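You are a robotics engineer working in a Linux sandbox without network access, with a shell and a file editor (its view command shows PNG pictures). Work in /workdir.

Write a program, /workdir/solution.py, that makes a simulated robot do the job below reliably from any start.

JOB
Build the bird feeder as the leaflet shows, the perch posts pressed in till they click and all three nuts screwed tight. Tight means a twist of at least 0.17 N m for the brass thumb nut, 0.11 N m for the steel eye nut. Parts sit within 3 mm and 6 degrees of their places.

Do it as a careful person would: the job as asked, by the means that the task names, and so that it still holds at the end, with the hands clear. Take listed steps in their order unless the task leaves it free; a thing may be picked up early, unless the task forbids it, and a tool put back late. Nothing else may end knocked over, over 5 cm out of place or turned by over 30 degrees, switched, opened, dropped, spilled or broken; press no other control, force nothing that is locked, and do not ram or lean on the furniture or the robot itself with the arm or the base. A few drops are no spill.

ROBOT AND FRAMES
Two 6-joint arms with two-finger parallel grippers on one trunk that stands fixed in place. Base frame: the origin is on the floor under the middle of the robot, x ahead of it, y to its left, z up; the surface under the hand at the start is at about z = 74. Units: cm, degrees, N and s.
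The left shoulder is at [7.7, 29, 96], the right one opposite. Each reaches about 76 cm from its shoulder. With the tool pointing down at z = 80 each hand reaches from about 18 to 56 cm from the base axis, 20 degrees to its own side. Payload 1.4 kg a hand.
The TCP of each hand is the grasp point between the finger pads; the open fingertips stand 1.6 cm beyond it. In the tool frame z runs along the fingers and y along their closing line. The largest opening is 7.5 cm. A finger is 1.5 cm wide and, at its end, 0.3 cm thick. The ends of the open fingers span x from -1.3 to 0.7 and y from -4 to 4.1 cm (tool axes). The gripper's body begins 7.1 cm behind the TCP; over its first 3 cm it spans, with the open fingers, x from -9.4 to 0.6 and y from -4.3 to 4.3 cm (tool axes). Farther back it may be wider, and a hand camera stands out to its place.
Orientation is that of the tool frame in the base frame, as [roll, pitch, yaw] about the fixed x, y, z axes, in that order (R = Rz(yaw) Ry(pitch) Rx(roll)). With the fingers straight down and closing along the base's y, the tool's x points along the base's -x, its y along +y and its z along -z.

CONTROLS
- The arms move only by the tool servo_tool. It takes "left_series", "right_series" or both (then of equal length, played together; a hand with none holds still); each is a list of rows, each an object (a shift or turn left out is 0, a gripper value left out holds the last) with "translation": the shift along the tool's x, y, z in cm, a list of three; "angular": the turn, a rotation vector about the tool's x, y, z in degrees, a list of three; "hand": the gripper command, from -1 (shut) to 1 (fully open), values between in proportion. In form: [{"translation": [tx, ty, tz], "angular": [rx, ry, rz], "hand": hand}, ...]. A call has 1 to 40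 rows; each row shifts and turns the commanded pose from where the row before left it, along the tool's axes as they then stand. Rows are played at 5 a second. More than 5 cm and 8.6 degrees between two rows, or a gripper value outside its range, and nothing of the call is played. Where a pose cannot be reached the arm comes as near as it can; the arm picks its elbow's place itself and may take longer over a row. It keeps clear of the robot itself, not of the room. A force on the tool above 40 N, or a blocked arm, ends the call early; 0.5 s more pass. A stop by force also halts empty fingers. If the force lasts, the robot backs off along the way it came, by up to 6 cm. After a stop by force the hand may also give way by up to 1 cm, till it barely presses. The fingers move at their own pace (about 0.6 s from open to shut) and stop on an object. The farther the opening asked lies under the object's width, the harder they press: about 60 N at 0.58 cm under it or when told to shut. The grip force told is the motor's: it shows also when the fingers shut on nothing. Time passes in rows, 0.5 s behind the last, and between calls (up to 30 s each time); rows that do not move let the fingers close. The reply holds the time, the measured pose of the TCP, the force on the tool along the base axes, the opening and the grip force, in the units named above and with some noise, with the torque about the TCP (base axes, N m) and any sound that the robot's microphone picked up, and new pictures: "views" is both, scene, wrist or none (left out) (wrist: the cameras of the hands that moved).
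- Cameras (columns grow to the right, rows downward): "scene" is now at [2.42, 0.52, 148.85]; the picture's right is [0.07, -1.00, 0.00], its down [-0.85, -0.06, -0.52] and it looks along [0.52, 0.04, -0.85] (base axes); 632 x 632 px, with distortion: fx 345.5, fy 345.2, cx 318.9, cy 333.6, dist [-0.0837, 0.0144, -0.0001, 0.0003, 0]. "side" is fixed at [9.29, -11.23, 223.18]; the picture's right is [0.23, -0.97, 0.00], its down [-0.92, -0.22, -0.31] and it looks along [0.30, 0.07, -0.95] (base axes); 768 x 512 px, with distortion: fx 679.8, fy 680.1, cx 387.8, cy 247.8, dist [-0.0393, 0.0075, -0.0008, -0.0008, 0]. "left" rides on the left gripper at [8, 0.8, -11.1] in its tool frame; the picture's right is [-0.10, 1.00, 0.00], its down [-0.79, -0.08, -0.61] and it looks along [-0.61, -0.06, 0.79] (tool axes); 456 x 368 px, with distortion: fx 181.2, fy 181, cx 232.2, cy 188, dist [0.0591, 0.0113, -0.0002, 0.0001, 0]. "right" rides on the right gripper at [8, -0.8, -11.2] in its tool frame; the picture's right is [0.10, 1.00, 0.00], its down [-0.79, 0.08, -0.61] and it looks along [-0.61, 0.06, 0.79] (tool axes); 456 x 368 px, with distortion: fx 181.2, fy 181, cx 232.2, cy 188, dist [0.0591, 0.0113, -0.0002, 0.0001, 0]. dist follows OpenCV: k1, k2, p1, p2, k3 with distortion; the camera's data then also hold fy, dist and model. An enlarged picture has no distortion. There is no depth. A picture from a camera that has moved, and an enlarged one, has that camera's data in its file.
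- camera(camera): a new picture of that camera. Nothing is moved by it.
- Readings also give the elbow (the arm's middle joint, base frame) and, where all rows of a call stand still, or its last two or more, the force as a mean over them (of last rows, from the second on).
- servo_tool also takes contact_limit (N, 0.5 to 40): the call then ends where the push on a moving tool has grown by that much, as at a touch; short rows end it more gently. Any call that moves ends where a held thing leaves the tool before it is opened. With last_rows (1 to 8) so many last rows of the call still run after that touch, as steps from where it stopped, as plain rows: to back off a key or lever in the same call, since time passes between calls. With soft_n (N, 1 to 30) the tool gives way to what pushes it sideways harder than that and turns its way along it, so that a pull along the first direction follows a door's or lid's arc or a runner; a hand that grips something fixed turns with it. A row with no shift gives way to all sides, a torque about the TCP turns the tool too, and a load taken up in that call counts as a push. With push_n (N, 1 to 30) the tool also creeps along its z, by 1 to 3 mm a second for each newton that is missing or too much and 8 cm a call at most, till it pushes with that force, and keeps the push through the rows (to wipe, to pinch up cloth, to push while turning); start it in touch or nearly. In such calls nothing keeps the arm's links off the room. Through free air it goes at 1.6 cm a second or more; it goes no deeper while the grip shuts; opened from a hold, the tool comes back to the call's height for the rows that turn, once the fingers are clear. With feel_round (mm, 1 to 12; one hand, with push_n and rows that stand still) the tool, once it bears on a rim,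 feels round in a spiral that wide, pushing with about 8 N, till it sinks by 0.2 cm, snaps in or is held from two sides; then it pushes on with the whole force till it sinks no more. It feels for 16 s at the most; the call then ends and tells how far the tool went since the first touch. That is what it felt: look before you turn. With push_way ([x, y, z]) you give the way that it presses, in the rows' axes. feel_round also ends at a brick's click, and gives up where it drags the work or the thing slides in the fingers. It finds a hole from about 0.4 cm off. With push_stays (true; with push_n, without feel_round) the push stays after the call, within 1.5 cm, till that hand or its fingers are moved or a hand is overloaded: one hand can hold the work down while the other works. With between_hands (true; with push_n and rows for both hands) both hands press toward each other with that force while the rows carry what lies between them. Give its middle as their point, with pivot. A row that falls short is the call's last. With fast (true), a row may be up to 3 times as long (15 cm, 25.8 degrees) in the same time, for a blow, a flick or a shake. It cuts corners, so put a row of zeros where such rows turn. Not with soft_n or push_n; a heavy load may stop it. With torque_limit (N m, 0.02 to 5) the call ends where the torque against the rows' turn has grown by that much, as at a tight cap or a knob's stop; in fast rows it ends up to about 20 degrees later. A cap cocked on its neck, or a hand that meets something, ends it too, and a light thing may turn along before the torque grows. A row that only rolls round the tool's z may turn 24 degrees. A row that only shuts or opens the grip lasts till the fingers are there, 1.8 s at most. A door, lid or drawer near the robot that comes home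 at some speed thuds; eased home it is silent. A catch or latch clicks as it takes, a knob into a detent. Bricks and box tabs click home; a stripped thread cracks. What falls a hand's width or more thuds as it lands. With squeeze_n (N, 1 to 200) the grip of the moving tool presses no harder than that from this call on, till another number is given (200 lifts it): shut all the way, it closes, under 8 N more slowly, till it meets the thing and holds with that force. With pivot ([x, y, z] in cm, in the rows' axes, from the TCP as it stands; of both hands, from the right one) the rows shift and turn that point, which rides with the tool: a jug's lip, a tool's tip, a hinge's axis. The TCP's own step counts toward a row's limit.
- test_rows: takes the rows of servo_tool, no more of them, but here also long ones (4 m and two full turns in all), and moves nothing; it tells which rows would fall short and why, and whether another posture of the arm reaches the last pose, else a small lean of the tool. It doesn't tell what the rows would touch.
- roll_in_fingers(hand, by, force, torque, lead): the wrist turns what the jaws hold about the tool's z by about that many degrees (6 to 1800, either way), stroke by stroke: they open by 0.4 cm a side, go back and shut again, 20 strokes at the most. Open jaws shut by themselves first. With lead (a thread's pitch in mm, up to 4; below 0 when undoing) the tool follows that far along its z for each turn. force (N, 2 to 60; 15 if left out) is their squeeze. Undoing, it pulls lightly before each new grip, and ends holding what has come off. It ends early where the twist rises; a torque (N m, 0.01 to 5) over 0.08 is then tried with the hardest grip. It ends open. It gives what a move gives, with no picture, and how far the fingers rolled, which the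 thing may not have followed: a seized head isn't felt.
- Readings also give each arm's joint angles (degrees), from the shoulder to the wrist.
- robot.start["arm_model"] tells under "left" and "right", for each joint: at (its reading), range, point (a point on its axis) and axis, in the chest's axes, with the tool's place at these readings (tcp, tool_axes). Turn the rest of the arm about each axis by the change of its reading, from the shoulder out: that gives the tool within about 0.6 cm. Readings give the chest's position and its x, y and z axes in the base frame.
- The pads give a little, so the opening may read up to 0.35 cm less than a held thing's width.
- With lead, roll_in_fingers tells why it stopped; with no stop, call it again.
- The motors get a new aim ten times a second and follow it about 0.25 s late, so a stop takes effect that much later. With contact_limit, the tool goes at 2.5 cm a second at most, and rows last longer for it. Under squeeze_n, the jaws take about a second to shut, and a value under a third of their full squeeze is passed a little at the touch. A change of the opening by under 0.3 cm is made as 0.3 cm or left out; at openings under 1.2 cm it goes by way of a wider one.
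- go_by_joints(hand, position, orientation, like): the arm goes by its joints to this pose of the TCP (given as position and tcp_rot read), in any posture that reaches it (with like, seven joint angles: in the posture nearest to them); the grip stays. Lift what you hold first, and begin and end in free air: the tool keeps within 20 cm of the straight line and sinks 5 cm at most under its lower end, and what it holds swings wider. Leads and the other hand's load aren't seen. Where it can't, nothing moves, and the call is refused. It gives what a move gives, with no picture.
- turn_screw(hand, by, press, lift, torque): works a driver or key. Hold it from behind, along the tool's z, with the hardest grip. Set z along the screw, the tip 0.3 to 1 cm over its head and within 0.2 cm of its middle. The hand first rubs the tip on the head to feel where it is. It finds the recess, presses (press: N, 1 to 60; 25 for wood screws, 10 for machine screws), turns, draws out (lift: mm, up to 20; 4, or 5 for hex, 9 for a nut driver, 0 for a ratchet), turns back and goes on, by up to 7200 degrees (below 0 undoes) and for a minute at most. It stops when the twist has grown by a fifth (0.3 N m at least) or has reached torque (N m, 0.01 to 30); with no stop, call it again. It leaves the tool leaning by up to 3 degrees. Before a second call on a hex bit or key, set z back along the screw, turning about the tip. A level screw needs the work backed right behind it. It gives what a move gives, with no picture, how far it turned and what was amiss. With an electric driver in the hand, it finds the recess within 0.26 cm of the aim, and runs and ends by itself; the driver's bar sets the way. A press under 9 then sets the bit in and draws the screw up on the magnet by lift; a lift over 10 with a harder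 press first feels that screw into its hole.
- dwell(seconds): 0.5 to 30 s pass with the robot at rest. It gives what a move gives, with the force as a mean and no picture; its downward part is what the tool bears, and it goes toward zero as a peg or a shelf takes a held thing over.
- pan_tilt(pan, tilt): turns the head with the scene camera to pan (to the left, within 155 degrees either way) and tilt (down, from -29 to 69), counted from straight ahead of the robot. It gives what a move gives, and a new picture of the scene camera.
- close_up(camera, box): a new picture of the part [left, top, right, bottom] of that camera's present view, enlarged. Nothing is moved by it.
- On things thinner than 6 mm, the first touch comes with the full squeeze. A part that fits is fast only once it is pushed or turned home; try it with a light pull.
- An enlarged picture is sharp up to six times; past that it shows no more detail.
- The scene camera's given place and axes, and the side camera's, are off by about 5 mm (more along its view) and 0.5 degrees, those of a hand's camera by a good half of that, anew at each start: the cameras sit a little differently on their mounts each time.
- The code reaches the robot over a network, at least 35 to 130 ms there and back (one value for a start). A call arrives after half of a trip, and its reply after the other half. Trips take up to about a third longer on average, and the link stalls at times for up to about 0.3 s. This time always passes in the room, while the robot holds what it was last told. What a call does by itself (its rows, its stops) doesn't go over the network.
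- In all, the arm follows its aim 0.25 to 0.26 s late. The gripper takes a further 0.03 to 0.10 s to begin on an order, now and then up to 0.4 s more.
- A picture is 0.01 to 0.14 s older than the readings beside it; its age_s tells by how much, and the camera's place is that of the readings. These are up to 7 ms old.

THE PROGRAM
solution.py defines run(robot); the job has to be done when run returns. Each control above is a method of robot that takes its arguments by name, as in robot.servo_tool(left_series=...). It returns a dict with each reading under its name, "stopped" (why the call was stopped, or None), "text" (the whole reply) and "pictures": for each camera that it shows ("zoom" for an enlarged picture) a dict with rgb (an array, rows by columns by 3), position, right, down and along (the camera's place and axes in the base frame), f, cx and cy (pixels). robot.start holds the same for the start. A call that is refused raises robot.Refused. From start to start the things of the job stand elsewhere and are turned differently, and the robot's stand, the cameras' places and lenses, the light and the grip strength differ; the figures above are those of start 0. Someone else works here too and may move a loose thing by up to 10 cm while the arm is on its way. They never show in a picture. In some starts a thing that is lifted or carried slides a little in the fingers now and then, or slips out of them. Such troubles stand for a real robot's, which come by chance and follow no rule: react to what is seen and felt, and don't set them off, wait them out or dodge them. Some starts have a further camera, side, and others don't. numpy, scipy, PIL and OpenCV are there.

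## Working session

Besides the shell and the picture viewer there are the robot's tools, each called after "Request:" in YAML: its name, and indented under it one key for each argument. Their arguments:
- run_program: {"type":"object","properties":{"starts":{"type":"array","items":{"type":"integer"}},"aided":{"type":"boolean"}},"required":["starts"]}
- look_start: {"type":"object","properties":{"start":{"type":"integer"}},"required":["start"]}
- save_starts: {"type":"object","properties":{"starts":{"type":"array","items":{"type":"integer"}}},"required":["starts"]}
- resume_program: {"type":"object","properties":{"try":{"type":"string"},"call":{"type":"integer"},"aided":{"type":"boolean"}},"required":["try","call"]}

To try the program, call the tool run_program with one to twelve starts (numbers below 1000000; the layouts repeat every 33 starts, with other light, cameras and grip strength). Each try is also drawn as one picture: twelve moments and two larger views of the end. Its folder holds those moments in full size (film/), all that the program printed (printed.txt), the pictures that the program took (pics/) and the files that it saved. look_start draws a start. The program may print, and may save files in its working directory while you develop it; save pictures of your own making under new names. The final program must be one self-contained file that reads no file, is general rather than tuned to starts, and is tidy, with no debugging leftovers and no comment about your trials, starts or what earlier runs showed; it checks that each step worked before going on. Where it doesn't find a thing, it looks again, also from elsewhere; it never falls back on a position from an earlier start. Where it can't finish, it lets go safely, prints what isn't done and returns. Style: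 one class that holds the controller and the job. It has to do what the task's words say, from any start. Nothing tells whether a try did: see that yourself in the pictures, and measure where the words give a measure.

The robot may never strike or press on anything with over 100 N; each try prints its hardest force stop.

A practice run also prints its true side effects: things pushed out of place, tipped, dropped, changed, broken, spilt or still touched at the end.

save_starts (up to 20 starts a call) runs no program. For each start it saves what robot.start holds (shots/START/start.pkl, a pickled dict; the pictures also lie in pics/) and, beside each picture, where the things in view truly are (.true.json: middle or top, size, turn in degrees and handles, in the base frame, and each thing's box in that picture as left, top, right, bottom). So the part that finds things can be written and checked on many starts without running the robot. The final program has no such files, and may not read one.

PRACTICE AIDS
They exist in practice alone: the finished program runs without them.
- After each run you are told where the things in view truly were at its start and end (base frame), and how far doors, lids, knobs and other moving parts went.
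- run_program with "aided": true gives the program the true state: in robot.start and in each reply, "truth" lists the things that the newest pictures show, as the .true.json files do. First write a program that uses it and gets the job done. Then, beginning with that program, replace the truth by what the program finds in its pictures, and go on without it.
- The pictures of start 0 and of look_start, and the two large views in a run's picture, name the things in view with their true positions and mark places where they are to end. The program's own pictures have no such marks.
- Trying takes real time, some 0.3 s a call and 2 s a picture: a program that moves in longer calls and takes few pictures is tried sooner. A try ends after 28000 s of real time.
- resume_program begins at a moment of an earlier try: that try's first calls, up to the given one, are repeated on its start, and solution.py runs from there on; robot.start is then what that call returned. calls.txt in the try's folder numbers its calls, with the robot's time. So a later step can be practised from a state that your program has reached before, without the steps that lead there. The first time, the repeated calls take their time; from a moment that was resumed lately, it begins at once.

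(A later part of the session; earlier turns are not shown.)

View /workdir/tmp/a.jpg

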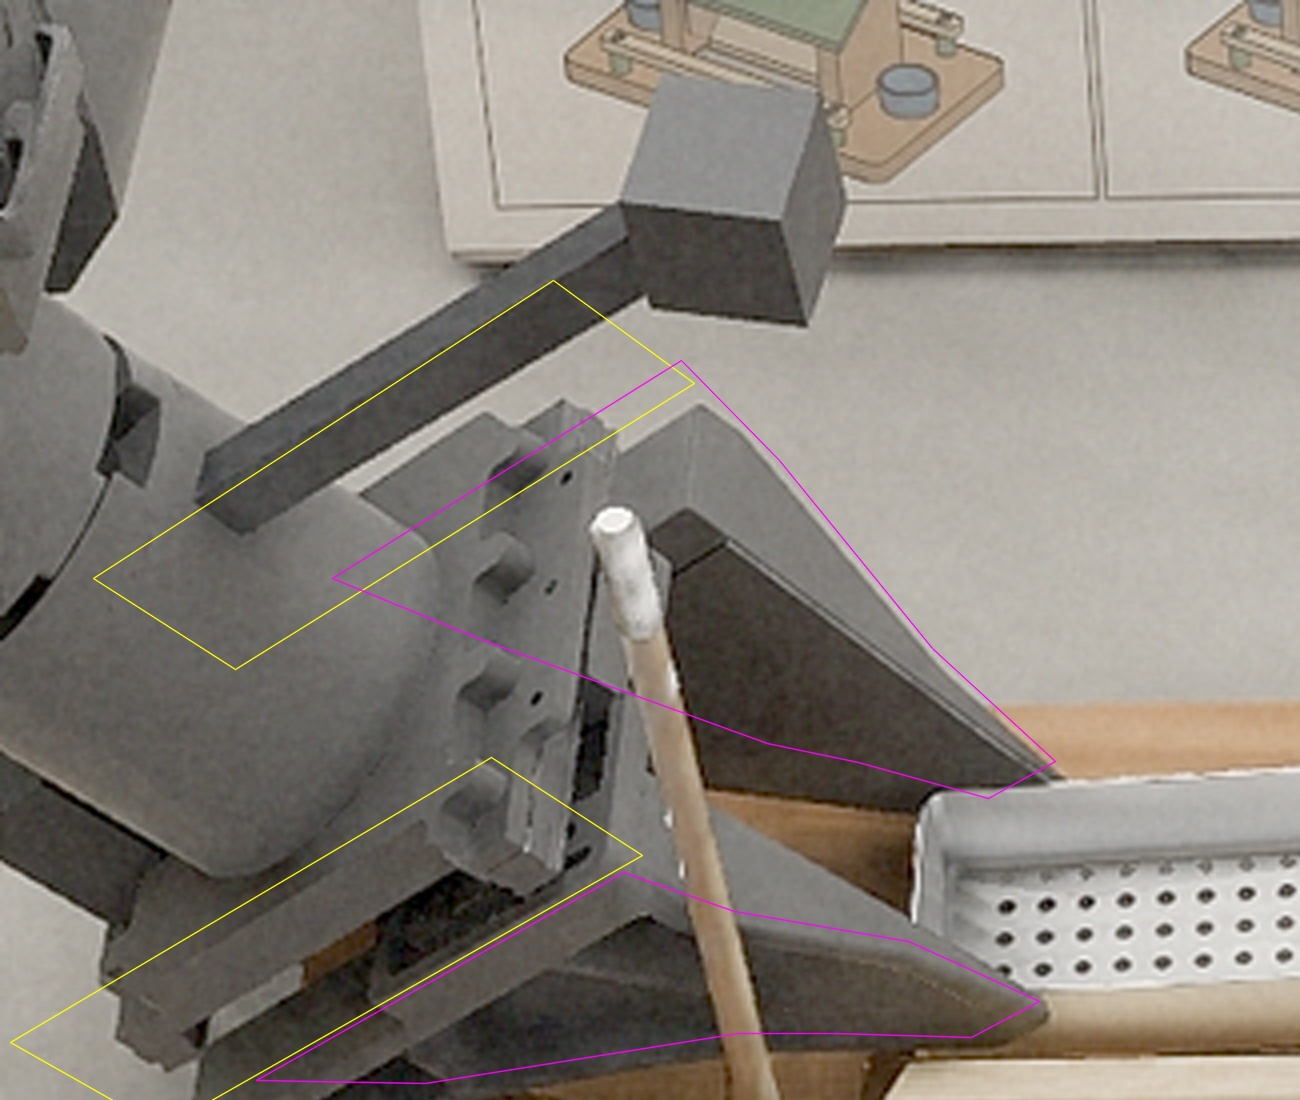

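```bash
cd /workdir; ls; wc -l src/*.py; ls runs | tail -20
```

```text
dev
pics
runs
shots
solution.py
src
src_old_ctx4
start0
tmp
tools
   190 src/00_head.py
   274 src/10_shapes.py
   119 src/15_gripper.py
   163 src/20_fit.py
   103 src/25_find.py
    96 src/27_grips.py
   326 src/30_class.py
   237 src/35_search.py
    90 src/37_watch.py
    77 src/40_plan.py
   203 src/45_choose.py
   198 src/50_move.py
   304 src/55_fit_in.py
   153 src/60_room.py
   145 src/70_job.py
  2678 total
022_start10
022_start11
022_start18
022_start8
023_start18
024_start18
025_start18
026_start0
026_start1
026_start10
026_start6
027_start10
028_start10
028_start11
028_start2
028_start8
029_start10
029_start11
029_start6
029_start8
```

```bash
cd /workdir; cat src/00_head.py src/10_shapes.py src/15_gripper.py
```

```text
"""Builds the bird feeder of the leaflet with two arms.

Every part has an edge model that is fitted to enlarged pictures.  One Kalman filter joins these
fits: it holds the poses of the parts and cameras and the errors of both arms' readings.  A planner
picks hand, grip and path for each part, and each step is checked by sight and touch.
Lengths are in cm, forces in N; angles are in degrees, but radians inside six-vectors.
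"""
import collections
import contextlib
import itertools

import cv2
import numpy as np
from scipy.spatial import ConvexHull
from scipy.spatial.transform import Rotation

TABLE = 74.0
SIDE = {'left': 1, 'right': -1}
OTHER = {'left': 'right', 'right': 'left'}
JOINT_LOW = np.array([-148.0, -88, 2, -88, 2, -118])
JOINT_HIGH = np.array([173.0, 118, 175, 88, 178, 118])
UP = np.array([0.0, 0, 1])
DEG = np.pi / 180


# ---------------------------------------------------------------- poses

def unit(v):
    v = np.asarray(v, float)
    return v / (np.linalg.norm(v, axis=-1, keepdims=True) + 1e-12)


def shift(x=0.0, y=0.0, z=0.0):
    T = np.eye(4)
    T[:3, 3] = x, y, z
    return T


def turn(axis, degrees):
    """Pose, or array of poses, turned about the axis 0, 1 or 2."""
    a = np.asarray(degrees, float) * DEG
    T = np.zeros(a.shape + (4, 4))
    i, j = (axis + 1) % 3, (axis + 2) % 3
    T[..., axis, axis] = T[..., 3, 3] = 1
    T[..., i, i] = T[..., j, j] = np.cos(a)
    T[..., j, i] = np.sin(a)
    T[..., i, j] = -np.sin(a)
    return T


def frame(R, p):
    T = np.eye(4)
    T[:3, :3], T[:3, 3] = R, p
    return T


def inv(T):
    return np.linalg.inv(T)


def apply(T, P):
    return np.asarray(P, float) @ T[:3, :3].T + T[:3, 3]


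def step(d):
    """The pose that a six-vector (shift, rotation vector) stands for."""
    return frame(cv2.Rodrigues(np.array(d[3:], float))[0], d[:3])


def delta(A, B):
    """The six-vector from pose A to pose B, in A's axes."""
    D = inv(A) @ B
    return np.r_[D[:3, 3], Rotation.from_matrix(D[:3, :3]).as_rotvec()]


def apart(A, B):
    """Distance and angle between two poses."""
    d = delta(A, B)
    return np.linalg.norm(d[:3]), np.linalg.norm(d[3:]) / DEG


def adjoint(T):
    R = T[:3, :3]
    return np.block([[R, np.cross(T[:3, 3], R.T).T], [np.zeros((3, 3)), R]])


def spread(place, angle):
    """Covariance of a six-vector from its standard deviations (one or three each)."""
    return np.diag(np.r_[np.ones(3) * place, np.ones(3) * angle * DEG] ** 2)


def level_spread(T, middle, place, yaw, height=0.04, lean=0.3):
    """Covariance, in its own axes, of a thing at T that may slide and turn on a level surface."""
    A = adjoint(frame(T[:3, :3].T, middle))
    return A @ spread((place, place, height), (lean, lean, yaw)) @ A.T


def heading(v):
    return np.arctan2(v[1], v[0]) / DEG


def tilt(T):
    return np.arccos(np.clip(T[2, 2], -1, 1)) / DEG


def straight(A, B, length=4.0, angle=7.0):
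    """Poses on the straight way from A (left out) to B."""
    far, turned = apart(A, B)
    n = max(1, int(np.ceil(max(far / length, turned / angle))))
    d = delta(A, B)
    return [A @ step(d * k / n) for k in range(1, n + 1)]


def nearest_on(line, T):
    """The pose on a line of poses that is nearest to T."""
    dense = [line[0]] + [P for A, B in zip(line, line[1:]) for P in straight(A, B, 0.02, 0.3)]
    return min(dense, key=lambda P: np.linalg.norm(P[:3, 3] - T[:3, 3]) + np.linalg.norm(P[:3, :3] - T[:3, :3]))


def rows(start, way):
    """The servo's rows that lead through some poses."""
    steps = [delta(A, B) for A, B in zip([start] + list(way), way)]
    return [dict(translation=d[:3].tolist(), angular=(d[3:] / DEG).tolist()) for d in steps]


# ---------------------------------------------------------------- the arm

def links(hand, q):
    """Frames of an arm's six links and of its tool, for one set of joint angles or many."""
    q, s = np.asarray(q, float), SIDE[hand]
    F = [shift(6, 30 * s, 96) @ turn(2, -s * q[..., 0])]
    F.append(F[-1] @ shift(2, 0, 0) @ turn(1, q[..., 1]))
    F.append(F[-1] @ shift(0, 0, 26.4) @ turn(1, q[..., 2]))
    F.append(F[-1] @ shift(-6, 0, 24.5) @ turn(1, q[..., 3]))
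    F.append(F[-1] @ shift(0, 0, 7.4) @ turn(0, s * (90 - q[..., 4])))
    F.append(F[-1] @ turn(2, -s * q[..., 5]))
    F.append(F[-1] @ shift(4.39, 0, 16.63))
    return F


def joint_angles(hand, T):
    """Joint angles for one tool pose or many; nan beyond the arm's length."""
    s = SIDE[hand]
    wrist = (T @ [-4.39, 0, -16.63, 1])[..., :3] - [6, 30 * s, 96]
    swing = np.arctan2(wrist[..., 1], wrist[..., 0])
    local = turn(2, -swing / DEG) @ T
    pitch = (np.arctan2(local[..., 0, 2], local[..., 2, 2]) + 1) % (2 * np.pi) - 1
    side = np.arcsin(np.clip(-local[..., 1, 2], -1, 1))
    out = np.hypot(wrist[..., 0], wrist[..., 1]) - 2 - 7.4 * np.sin(pitch)
    high = wrist[..., 2] - 7.4 * np.cos(pitch)
    upper, fore = 26.4, np.hypot(24.5, 6)
    cosine = (out ** 2 + high ** 2 - upper ** 2 - fore ** 2) / (2 * upper * fore)
    bend = np.arccos(np.where(np.abs(cosine) <= 1, cosine, np.nan))
    shoulder = np.arctan2(out, high) - np.arctan2(fore * np.sin(bend), upper + fore * np.cos(bend))
    elbow = bend + np.arctan2(6, 24.5)
    rest = turn(0, -side / DEG) @ turn(1, -pitch / DEG) @ local
    roll = np.arctan2(rest[..., 1, 0], rest[..., 0, 0])
    return np.stack([-s * swing, shoulder, elbow, pitch - shoulder - elbow,
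                     np.pi / 2 - s * side, -s * roll], -1) / DEG


def joint_room(q):
    """Degrees left to the nearest joint stop or to the stretched elbow; negative beyond them."""
    low = np.maximum(JOINT_LOW, [-148, -88, 22, -88, 15, -118])
    high = np.minimum(JOINT_HIGH, [173, 118, 165, 88, 165, 118])
    return np.nan_to_num(np.minimum(q - low, high - q).min(-1), nan=-99)


def wrist_reach(q):
    """How far the wrist lies out from the shoulder's upright axis."""
    upper, fore, hand = (np.cumsum(q[..., 1:4], -1) * DEG).T
    return 2 + 26.4 * np.sin(upper) + 24.5 * np.sin(fore) - 6 * np.cos(fore) + 7.4 * np.sin(hand)


def joint_twists(hand, F):
    """What one degree of each joint does, as columns of six-vectors in the base frame."""
    s = SIDE[hand]
    axes = [-s * F[0][:3, 2], F[1][:3, 1], F[2][:3, 1], F[3][:3, 1], -s * F[4][:3, 0], -s * F[5][:3, 2]]
    return np.array([np.r_[np.cross(f[:3, 3], a), a] for f, a in zip(F, axes)]).T * DEG


def joint_loads(hand, F):
    """Torque of the arm's own weight on each joint, N m."""
    twists, load = joint_twists(hand, F) / DEG, np.zeros(6)
    for link, middle, mass in ((1, (0, 0, 13), 1.3), (2, (-4, 0, 12), 0.9), (3, (0, 0, 5), 0.45),
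                               (4, (0, 0, 2), 0.4), (5, (0, 0, 6), 0.7)):
        weight = -0.0981 * mass * UP
        load[:link + 1] += (np.r_[weight, np.cross(apply(F[link], middle), weight)] @ twists)[:link + 1]
    return load


# ---------------------------------------------------------------- shapes
# A shape has edges, which pictures are fitted to, and convex solids, which hide and block things.
# An edge sample is: point, tangent, the normals of its two faces, and a radius if it is instead
# the axis of a round body, whose outline then lies that far to one side.

def circle(radius, centre=(0, 0), corners=24):
    a = np.arange(corners) * 2 * np.pi / corners
    return np.c_[np.cos(a), np.sin(a)] * radius + centre


def rectangle(a, b, radius=0.0, centre=(0, 0)):
    corners = []
    for k, (sx, sy) in enumerate(((1, 1), (-1, 1), (-1, -1), (1, -1))):
        for t in (90 * k + np.linspace(0, 90, 4 if radius else 1)) * DEG:
            corners.append([sx * (a - radius) + radius * np.cos(t), sy * (b - radius) + radius * np.sin(t)])
    return np.array(corners) + centre


def extrude(outline, low, high):
    return np.array([[*p, z] for p in outline for z in (low, high)], float)


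def box(x, y, z):
    return np.array(list(itertools.product(x, y, z)), float)


def hull(points, count=14):
    """The main planes round some points, as rows (outward normal, offset)."""
    H = ConvexHull(points)
    a, b, c = points[H.simplices.T]
    planes = []
    for e in H.equations[np.argsort(-np.linalg.norm(np.cross(b - a, c - a), axis=1))]:
        if not any(e[:3] @ p[:3] > 0.97 for p in planes):
            planes.append(np.r_[e[:3], -(points @ e[:3]).max()])
    return np.array((planes + [planes[0]] * count)[:count])


def moved_solids(T, solids, grow=0.0):
    normals = solids[..., :3] @ T[:3, :3].T
    return np.concatenate([normals, (solids[..., 3] - normals @ T[:3, 3] - grow)[..., None]], -1)


def line(a, b, face1, face2, gap, radius=0.0):
    a, b = np.asarray(a, float), np.asarray(b, float)
    n = max(1, int(round(np.linalg.norm(b - a) / gap)))
    return [np.r_[a + (b - a) * t, unit(b - a), unit(face1), unit(face2), radius] for t in (np.arange(n) + 0.5) / n]


def rim(outline, z, gap, up=1, hole=False):
    """The edge round a top face (a bottom face with up = -1) or round a hole in it."""
    return [e for a, b in zip(outline, np.roll(outline, -1, 0))
            for e in line([*a, z], [*b, z], up * UP, np.array([b[1] - a[1], a[0] - b[0], 0]) * (-1 if hole else 1), gap)]


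def prism(outline, low, high, gap, bottom=True):
    outline = np.asarray(outline, float)
    sides = np.roll(outline, -1, 0) - outline
    faces = unit(np.c_[sides[:, 1], -sides[:, 0], np.zeros(len(sides))])
    edges = rim(outline, high, gap) + (rim(outline, low, gap, -1) if bottom else [])
    for k, p in enumerate(outline):
        if faces[k] @ faces[k - 1] < 0.85:
            edges += line([*p, low], [*p, high], faces[k - 1], faces[k], min(gap, (high - low) / 14))
    return edges


def tube(a, b, radius, gap):
    return line(a, b, np.zeros(3), np.zeros(3), gap, radius) + line(a, b, np.zeros(3), np.zeros(3), gap, -radius)


def moved_edges(T, edges):
    E = np.array(edges)
    return list(np.c_[apply(T, E[:, :3]), (E[:, 3:12].reshape(-1, 3) @ T[:3, :3].T).reshape(-1, 9), E[:, 12]])


def scenery(placed):
    """Many shapes, each given with its pose, as one."""
    return dict(edges=np.vstack([moved_edges(T, shape['edges'][::3]) for T, shape in placed]), shrink=0, colour=None,
                solids=np.concatenate([moved_solids(T, shape['solids'], -shape['shrink']) for T, shape in placed]))


def make_shape(edges, solids, colour=None, shrink=0.06):
    """Solids are given by their corners; they hide their own edges only from `shrink` inside on."""
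    solids = [np.asarray(s, float) for s in solids]
    edges = np.array(edges)
    corners = np.vstack(solids)
    return dict(edges=edges, solids=np.array([hull(s) for s in solids]), pieces=solids, corners=corners, colour=colour,
                shrink=shrink, middle=(corners.min(0) + corners.max(0)) / 2, size=np.ptp(corners, axis=0),
                bounds=np.array([box(*zip(s.min(0), s.max(0))) for s in solids]))


ALONG_X = frame([[0, 0, 1], [1, 0, 0], [0, 1, 0]], np.zeros(3))   # turns a y-z profile into a bar along x


def floor_shape(top=1.7, rod=7.4):
    z = top - 0.07
    edges = prism(rectangle(15, 9.5, 1.2), 0, top, 0.5) + rim(rectangle(5.81, 2.08), z, 0.5, hole=True)
    for s in (1, -1):
        for hole in (rectangle(5.81, 2.12, 0, (0, 4.9 * s)), rectangle(0.98, 4.57, 0, (rod * s, 0)),
                     circle(2.18, (11.8 * s, 0)), circle(0.52, (10 * s, 8.2), 12), circle(0.52, (10 * s, -8.2), 12)):
            edges += rim(hole, z, 0.5, hole=True)
    return make_shape(edges, [extrude(rectangle(15, 9.5, 1.2), 0, top)], 'wood', 0.15)


def pan_shape(a=5.7, b=1.98, high=1.8, corner=0.42, bead=0.09, pitch=0.613, radius=0.12):
    """Of its 16 by 4 drain holes, only so many count that the pattern cannot be taken for a shifted one."""
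    walls = [box((-a, a), (s * b, s * (b - bead)), (0, high)) for s in (1, -1)]
    walls += [box((s * a, s * (a - bead)), (-b, b), (0, high)) for s in (1, -1)]
    edges = prism(rectangle(a, b, corner), 0, high, 0.4) + rim(rectangle(a - bead, b - bead, corner - bead), high, 0.6, hole=True)
    for hole in np.vstack([box((7.5, 6.5, -6.5, -7.5), (1.5, 0.5, -0.5, -1.5), (0,)), box((4.5, 1.5, -1.5, -4.5), (1.5, -1.5), (0,))]):
        edges += rim(circle(radius, pitch * hole[:2], 6), 0.12, 1, hole=True)
    return make_shape(edges, walls + [box((-a, a), (-b, b), (0, 0.12))], 'steel', 0.04)


def wedge_shape(a=5.7, b=1.97, side=1.74, high=3.6):
    profile = [(-b, 0), (b, 0), (b, side), (0, high), (-b, side)]
    return make_shape(moved_edges(ALONG_X, prism(profile, -a, a, 0.3)),
                      [apply(ALONG_X, extrude(profile, -a, a))], 'pale')


def lathe(profile, gap, corners):
    """Edges of a round body from its profile (radius, z), which runs upward with the body on its left."""
    profile, edges = np.array(profile, float), []
    sides = unit(np.diff(profile, axis=0))
    faces = sides[:, ::-1] * [1, -1]
    for (r, low), (R, high) in zip(profile[:-1], profile[1:]):
        if r == R:
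            edges += tube((0, 0, low), (0, 0, high), r, gap)
    for (r, z), before, after in zip(profile[1:-1], faces[:-1], faces[1:]):
        if before[0] * after[1] - before[1] * after[0] > 0.6:
            edges += [np.r_[r * c, z, -c[1], c[0], 0, before[0] * c, before[1], after[0] * c, after[1], 0]
                      for c in circle(1, corners=corners)]
    return edges


def drums(*pieces):
    return [extrude(circle(r, corners=12), low, high) for r, low, high in pieces]


def post_shape(foot=0.495, body=0.797, pin=0.395, low=0.76, high=2.77, top=4.05, bevel=0.06):
    profile = [(0, 0), (foot - bevel, 0), (foot, bevel), (foot, low), (body, low), (body, high), (pin, high),
               (pin, top - bevel), (pin - bevel, top), (0, top)]
    return make_shape(lathe(profile, 0.12, 20), drums((foot, 0, low), (body, low, high), (pin, high, top)), 'green')


def rod_shape(radius=0.3, thread=14.97, top=16.9, bevel=0.11):
    profile = [(0, thread), (radius, thread), (radius, top - bevel), (radius - bevel, top), (0, top)]
    return make_shape(lathe(profile, 0.08, 12), drums((radius, 1.7, top)), 'steel', 0.08)


def cup_shape(foot=2.06, outer=2.41, inner=2.1, low=1.0, ledge=1.7, high=3.0):
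    edges = lathe([(0, 0), (foot, 0), (foot, low), (outer, ledge), (outer, high), (0, high)], 0.15, 48)
    return make_shape(edges + rim(circle(inner, corners=36), high, 1, hole=True),
                      drums((foot, 0, ledge), (outer, ledge, high)), 'blue', 0.1)


def thumb_shape(hub=0.9, outer=1.23, low=0.48, high=1.38, hole=0.33):
    edges = lathe([(0, 0), (hub, 0), (hub, low), (outer, low), (outer, high), (0, high)], 0.15, 36)
    return make_shape(edges + rim(circle(hole, corners=16), high, 1, hole=True),
                      drums((hub, 0, low), (outer, low, high)), 'brass')


def eye_shape(collar=1.0, high=1.11, centre=2.69, ring=1.28, wire=0.33, hole=0.33):
    points = np.insert(circle(ring, (0, centre)), 1, 0, 1)
    edges = lathe([(0, 0), (collar, 0), (collar, high), (0, high)], 0.15, 28) + rim(circle(hole, corners=10), 0, 1, -1, True)
    for a, b in zip(points, np.roll(points, -1, 0)):
        edges += tube(a, b, wire, 1)
    ball = wire * np.vstack([np.eye(3), -np.eye(3), unit(box((-1, 1), (-1, 1), (-1, 1)))])
    solids = [np.vstack([points[k] + ball, points[(k + 3) % 24] + ball]) for k in range(0, 24, 3)]
    return make_shape(edges, solids + drums((collar, 0, high)), 'steel', 0.1)


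def strip_shape(a, b, high, corner, holes, radius, colour, stud=None, sunk=0.07):
    """A flat bar with holes along it and perhaps a stud (radius, top) in its middle."""
    edges, solids = prism(rectangle(a, b, corner), 0, high, 0.3), [extrude(rectangle(a, b, corner), 0, high)]
    for x in holes:
        edges += rim(circle(radius, (x, 0), 16), high - sunk, 0.2, hole=True)
    if stud:
        edges += tube((0, 0, high), (0, 0, stud[1]), stud[0], 0.2)
        solids.append(extrude(circle(stud[0], corners=8), high, stud[1]))
    return make_shape(edges, solids, colour, 0.1)


def rail_shape(a=11.3, b=0.9, high=0.97, corner=0.4, hole=10.0, radius=0.45):
    return strip_shape(a, b, high, corner, (hole, -hole), radius, 'pale')


def bar_shape(a=9.0, b=0.99, high=0.79, corner=0.4, hole=7.4, radius=0.365, stud=0.29, top=1.6):
    return strip_shape(a, b, high, corner, (hole, -hole), radius, 'steel', (stud, top))


def holder_shape(a=8.0, b=1.7, high=1.38, corner=0.4, pitch=4.2, radius=0.585):
    return strip_shape(a, b, high, corner, pitch * np.array([-1.5, -0.5, 0.5, 1.5]), radius, 'drab')


def end_shape(a=0.895, b=4.47, eave=10.42, high=12.5, ridge=1.18, groove=3.39, wide=0.21, deep=0.54, stop=3.0, bore=0.355):
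    """Its two grooves face +x."""
    profile = [(-b, 0), (b, 0), (b, eave), (ridge, high), (-ridge, high), (-b, eave)]
    edges = moved_edges(ALONG_X, prism(profile, -a, a, 0.4)) + rim(circle(bore, corners=12), high - 0.05, 0.2, hole=True)
    for y, s in itertools.product((groove, -groove), (1, -1)):
        lip, slope = y + s * wide, (high - eave) / (b - ridge)
        mouth = (a, lip, eave + slope * (b - abs(lip)))
        edges += line((a, lip, stop), mouth, (1, 0, 0), (0, -s, 0), 0.4)
        edges += line(mouth, np.add(mouth, (-deep, 0, 0)), (0, slope * np.sign(y), 1), (0, -s, 0), 0.14)
    return make_shape(edges, [apply(ALONG_X, extrude(profile, -a, a))], 'wood', 0.1)


def pane_shape(a=6.9, b=0.15, high=7.6):
    return make_shape(prism(rectangle(a, b), 0, high, 0.3), [box((-a, a), (-b, b), (0, high))], 'glass', 0.04)


def roof_shape(a=10.5, b=7.2, ridge=1.2, top=5.5, under=3.7, thick=0.79, hole=7.4, radius=0.36):
    beam = [(-ridge, under), (ridge, under), (ridge, top), (-ridge, top)]
    slope = np.array([(ridge, under), (b, 0), (b, thick), (ridge, under + thick)])
    edges, solids = prism(beam, -a, a, 0.4), [extrude(beam, -a, a)]
    for profile in (slope, slope[::-1] * [-1, 1]):
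        edges += prism(profile, -a, a, 0.5)
        solids.append(extrude(profile, -a, a))
    edges = moved_edges(ALONG_X, edges)
    for x in (hole, -hole):
        edges += rim(circle(radius, (x, 0), 16), top - 0.05, 0.2, hole=True)
    return make_shape(edges, [apply(ALONG_X, s) for s in solids], 'green', 0.08)


def rack_shape(a=12.46, b=5.41, high=1.98, corner=0.58, x=10.6, thick=0.96, long=4.57, y=2.8, slit=0.19, span=7.07):
    edges = prism(rectangle(a, b, corner), 0, high, 0.4)
    for s in (1, -1):
        for slot in (rectangle(thick, long, 0, (s * x, 0)), rectangle(span, slit, 0, (0, s * y))):
            edges += rim(slot, high - 0.03, 0.4, hole=True)
    return make_shape(edges, [extrude(rectangle(a, b, corner), 0, high)], 'drab', 0.1)


def leaflet_shape(a=21.1, slant=30.3, lean=32):
    """The leaflet on its stand; it faces -x and its lower edge lies on the y axis."""
    sheet = turn(1, lean) @ ALONG_X
    edges = rim(rectangle(a, slant / 2, 0, (0, slant / 2)), 0, 0.6, -1)
    corners = apply(sheet, box((-a, a), (0, slant), (0,)))
    return make_shape(moved_edges(sheet, edges), [np.vstack([corners, corners * [1, 1, 0]])], 'paper', 0.3)


SHAPES = dict(floor=floor_shape(), pan=pan_shape(), wedge=wedge_shape(), post=post_shape(), rail=rail_shape(),
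              cup=cup_shape(), end=end_shape(), pane=pane_shape(), roof=roof_shape(), bar=bar_shape(),
              thumb=thumb_shape(), eye=eye_shape(), rack=rack_shape(), holder=holder_shape(), leaflet=leaflet_shape(),
              rod=rod_shape())
ROUND = ('post', 'cup', 'thumb', 'rod')
NUTS = ('thumb', 'eye')
for _kind, _shape in SHAPES.items():
    _shape['headings'] = 1 if _kind in ROUND else dict(end=360, leaflet=70).get(_kind, 180)

# The ways in which a kind can rest, as turns about its x and y; the first is how it is laid out.
RESTS = dict(pan=[(0, 0), (180, 0), (90, 0)], wedge=[(0, 0), (137, 0), (90, 0)], post=[(90, 0), (0, 0), (180, 0)],
             rail=[(0, 0), (90, 0)], cup=[(0, 0), (180, 0), (90, 0)], pane=[(0, 0), (90, 0)],
             end=[(0, 0), (0, 90), (0, -90), (90, 0)], roof=[(0, 0), (142, 0)], bar=[(0, 0), (131, 0), (90, 0)],
             thumb=[(0, 0), (180, 0), (90, 0)], eye=[(101, 0), (0, 0)])

# Mean and spread of each material's tones, counted from the table's.
COLOURS = dict(wood=((-0.15, 0.85, 0.0), (0.45, 0.25, 0.11)), pale=((0.05, 0.36, 0.05), (0.45, 0.16, 0.08)),
               brass=((0.1, 0.9, 0.28), (0.5, 0.35, 0.13)), drab=((-0.35, 0.2, 0.0), (0.5, 0.12, 0.06)),
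               green=((-0.4, -0.1, 0.48), (0.45, 0.16, 0.2)), blue=((-0.5, -0.9, 0.0), (0.5, 0.35, 0.15)),
               glass=((0.0, -0.22, 0.07), (0.4, 0.14, 0.07)), steel=((0.15, -0.1, 0.0), (0.6, 0.13, 0.07)),
               paper=((0.2, -0.05, 0.0), (0.4, 0.15, 0.08)))


def kind(name):
    return name.split()[0]


def rests(name):
    """The poses of a thing that rests on z = 0 with its middle over the origin."""
    shape, poses = SHAPES[kind(name)], []
    for roll, pitch in RESTS.get(kind(name), [(0, 0)]):
        T = turn(1, pitch) @ turn(0, roll) @ shift(*-shape['middle'])
        poses.append(shift(0, 0, -apply(T, shape['corners'])[:, 2].min()) @ T)
    return poses

# The finger's section, from its tip up: z, the x of its slanted edge, and its thickness.
FINGER = np.array([(1.6, -0.8, 0.29), (0.0, -2.0, 0.58), (-1.05, -2.9, 0.76), (-4.3, -5.8, 2.17), (-6.3, -7.0, 2.7)])
FINGER_FRONT = 0.6
SIGHT = unit([-8, 0, 12])   # from the hand's camera to the fingertips
CARRIAGE = box((-9.4, 0.7), (-6.4, 6.4), (-8.8, -6.1))
FINGER_CORNERS = np.array([(x, y, z) for z, back, thick in FINGER for x in (FINGER_FRONT, back) for y in (0, thick)])
FINGER_SOLIDS = {s: np.array([hull(np.array([(x, s * y, z) for z, back, thick in FINGER[k:k + 3]
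                                             for x in (FINGER_FRONT, back) for y in (0, thick)])) for k in (0, 2)])
                 for s in (1, -1)}


def fingers_shape(width=7.5):
    """The outline of the fingers as the hand's camera sees it."""
    edges = []
    for s in (1, -1):
        pad = np.array([(0.5, 0, 1.6), (-0.75, 0, 1.55), (-3.28, 0, -2)]) + [0, s * width / 2, 0]
        back = np.array([(0.6, 0.29, 1.5), (0.57, 0.76, -1.05), (0.53, 2.17, -4.3)]) * [1, s, 1] + [0, s * width / 2, 0]
        for k in (0, 1):
            edges += line(pad[k], pad[k + 1], (0, -s, 0), (-k, 0.3 * s, 1), 0.15)
            edges += line(back[k], back[k + 1], (1, 0, 0), (-1, 0.3 * s, 0), 0.2)
        edges += line((0.6, s * (width / 2 + 0.06), 1.6), (0.6, s * (width / 2 + 0.22), 1.6), (1, 0, 0), UP, 0.04)
    return make_shape(edges, [box((-9.4, 0.6), (-4.3, 4.3), (-8.7, -7.1))])


def gripper_solids(width):
    """Fingers and their carriage in the tool frame, for what they hide."""
    reach = max(4.4, width / 2 + 2.7)
    return np.concatenate([moved_solids(shift(0, s * width / 2, 0), FINGER_SOLIDS[s]) for s in (1, -1)]
                          + [[hull(box((-9.4, 0.7), (-reach, reach), (-8.8, -6.1)))]])


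def finger_balls():
    """Both shut fingers as balls (x, y, z, radius) in the tool frame."""
    balls = []
    for z in (1.45, 0.9, 0.3, -0.4, -1.2, -2.1, -3.1, -4.2, -5.3):
        back, thick = (np.interp(-z, -FINGER[:, 0], FINGER[:, k]) for k in (1, 2))
        r = thick / 2
        for x in np.linspace(FINGER_FRONT - r, back + r, 3 + (z < 0) + (z < -1)):
            balls += [(x, s * r, z, r) for s in (1, -1)]
    return np.array(balls)


FINGER_BALLS = finger_balls()
CARRIAGE_BALLS = np.array([(x, y, -7.4, 1.2) for x in np.linspace(-8.3, -0.5, 6) for y in np.linspace(-3.2, 3.2, 6)])
MOTOR_BALLS = {hand: np.array([(-4.4, 0, z, 3.0) for z in (-10.5, -12.5, -14.5)] + [(-7.5, y, -10.0, 1.3) for y in (-0.7, 0.7)]
                              + [(x, s * 0.065 * (x + 4.4), -12.3, 0.55) for x in np.arange(-1, 8, 0.9)]
                              + [(8.65, s * 0.85, -11.9, 1.55)]) for hand, s in SIDE.items()}


def carried(T, balls, sideways=None):
    """Where some balls are at each of many poses, perhaps shifted along the poses' y."""
    P = balls[:, :3] @ T[:, :3, :3].transpose(0, 2, 1) + T[:, None, :3, 3]
    return P if sideways is None else P + sideways[..., None] * T[:, None, :3, 1]


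ARM_BALLS = {2: np.array([(0, 0, 0, 5.0)] + [(-6, 0, z, 4.2) for z in (5, 10, 15, 20)]),
             3: np.array([(0, 0, 0, 4.6), (-3.5, 0, 3, 3.8), (-5.5, 0, 7.4, 3.8), (-2, 0, 7.4, 3.8), (0.5, 0, 7.4, 3.4)]),
             1: np.array([(0, 0, 20, 4.6)])}


def arm_pieces(s):
    """An arm as it looks from outside: convex pieces, each with the link that carries it."""
    beams = [(1, 0, 3, 3.6, 0, 24), (1, 0, 3.5, 4.4, 21, 29.5), (2, -4.7, 4.7, 4, -3, 5), (2, -6, 2.8, 3.3, 3, 21),
             (2, -6, 2.8, 3.8, 19, 27), (3, -5.5, 3.5, 3, 3, 10.5), (3, 0, 3, 3, -2, 10), (6, -4.4, 3.1, 3.1, -17, -8.5)]
    pieces = [(link, extrude(circle(1, corners=8) * [a, b] * 1.12 + [x, 0], low, high)) for link, x, a, b, low, high in beams]
    return pieces + [(6, box((-2, 8), (-0.45, 0.45), (-12.75, -11.85)) @ [[1, 0.065 * s, 0], [0, 1, 0], [0, 0, 1]] + [0, 0.29 * s, 0]),
                     (6, box((7.5, 9.8), (-1.1, 1.1), (-13.1, -10.8)) + [0, 0.85 * s, 0])]


ARM_PIECES = {hand: [(link, corners, hull(corners)) for link, corners in arm_pieces(s)] for hand, s in SIDE.items()}
PLATE = box((-20, 16.2), (-45, 45), (79.5, 86.2))    # the arms' mounting plate
PLATE_SOLID = np.array([hull(PLATE)])

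ROBOT_BOXES = [PLATE + [0.6, 0, 0], box((-20, 6), (-9, 9), (86, 160))] + [box((0, 12), (24 * s, 36 * s), (86, 101)) for s in (1, -1)]
ROBOT_BOXES += [box((-50, 120), (68 * s, 90 * s), (0, 200)) for s in (1, -1)]    # the arms stay over the table
ARM_BOXES = [(1, box((-5, 5), (-5.5, 5.5), (-5, 32))), (2, box((-10.5, 4), (-5, 5), (-5, 29))),
             (3, box((-9.5, 4.5), (-4.5, 4.5), (-4.5, 11.5))), (6, box((-9.5, 10.3), (-6.5, 6.5), (-15, 1.6)))]
SWEEP = np.array([0.8, 0.8, 0.6, 0.4, 0.3, 0.2])   # cm that a degree of each joint moves the hand, at most


def gaps(P, radii, obstacles):
    """For each row of ball centres, the least gap (up to 3 cm) to the table and to some obstacles."""
    least = np.minimum((P[..., 2] - radii).min(1) - TABLE, 3)
    low, high = (P - radii[:, None]).min(1) - 3, (P + radii[:, None]).max(1) + 3
    for a, b, planes in obstacles:
        rows = np.flatnonzero((low < b).all(1) & (high > a).all(1))
        if len(rows):
            near = np.maximum(a - P[rows], P[rows] - b).max(2) - radii
            i, j = np.nonzero(near < least[rows, None])
            depth = (P[rows[i], j] @ planes[:, :3].T + planes[:, 3]).max(1) - radii[j]
            np.minimum.at(least, rows[i], np.maximum(depth, near[i, j]))
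    return least


def gaps_between(outlines, other, ways=np.zeros((1, 2))):
    """The gaps in plan between convex outlines and another one; the outlines may be swept along some ways."""
    D = circle(1, corners=360).T
    return ((other @ D).min(0) - (outlines @ D).max(-2) - np.maximum(ways @ D, 0)).max(-1)


def branch(node):
    while node:
        yield node[0]
        node = node[1]


def shortened(path, is_free, rng):
    """Cuts corners off a path wherever the cut is free."""
    for _ in range(14):
        if len(path) > 2:
            i, j = sorted(rng.choice(len(path) - 1, 2, replace=False))
            a, b = (path[k] + (path[k + 1] - path[k]) * rng.random() for k in (i, j))
            if is_free(a, b):
                path = path[:i + 1] + [a, b] + path[j + 1:]
    for i in range(len(path) - 2, 0, -1):
        if is_free(path[i - 1], path[i + 1]):
            del path[i]
    return path
```

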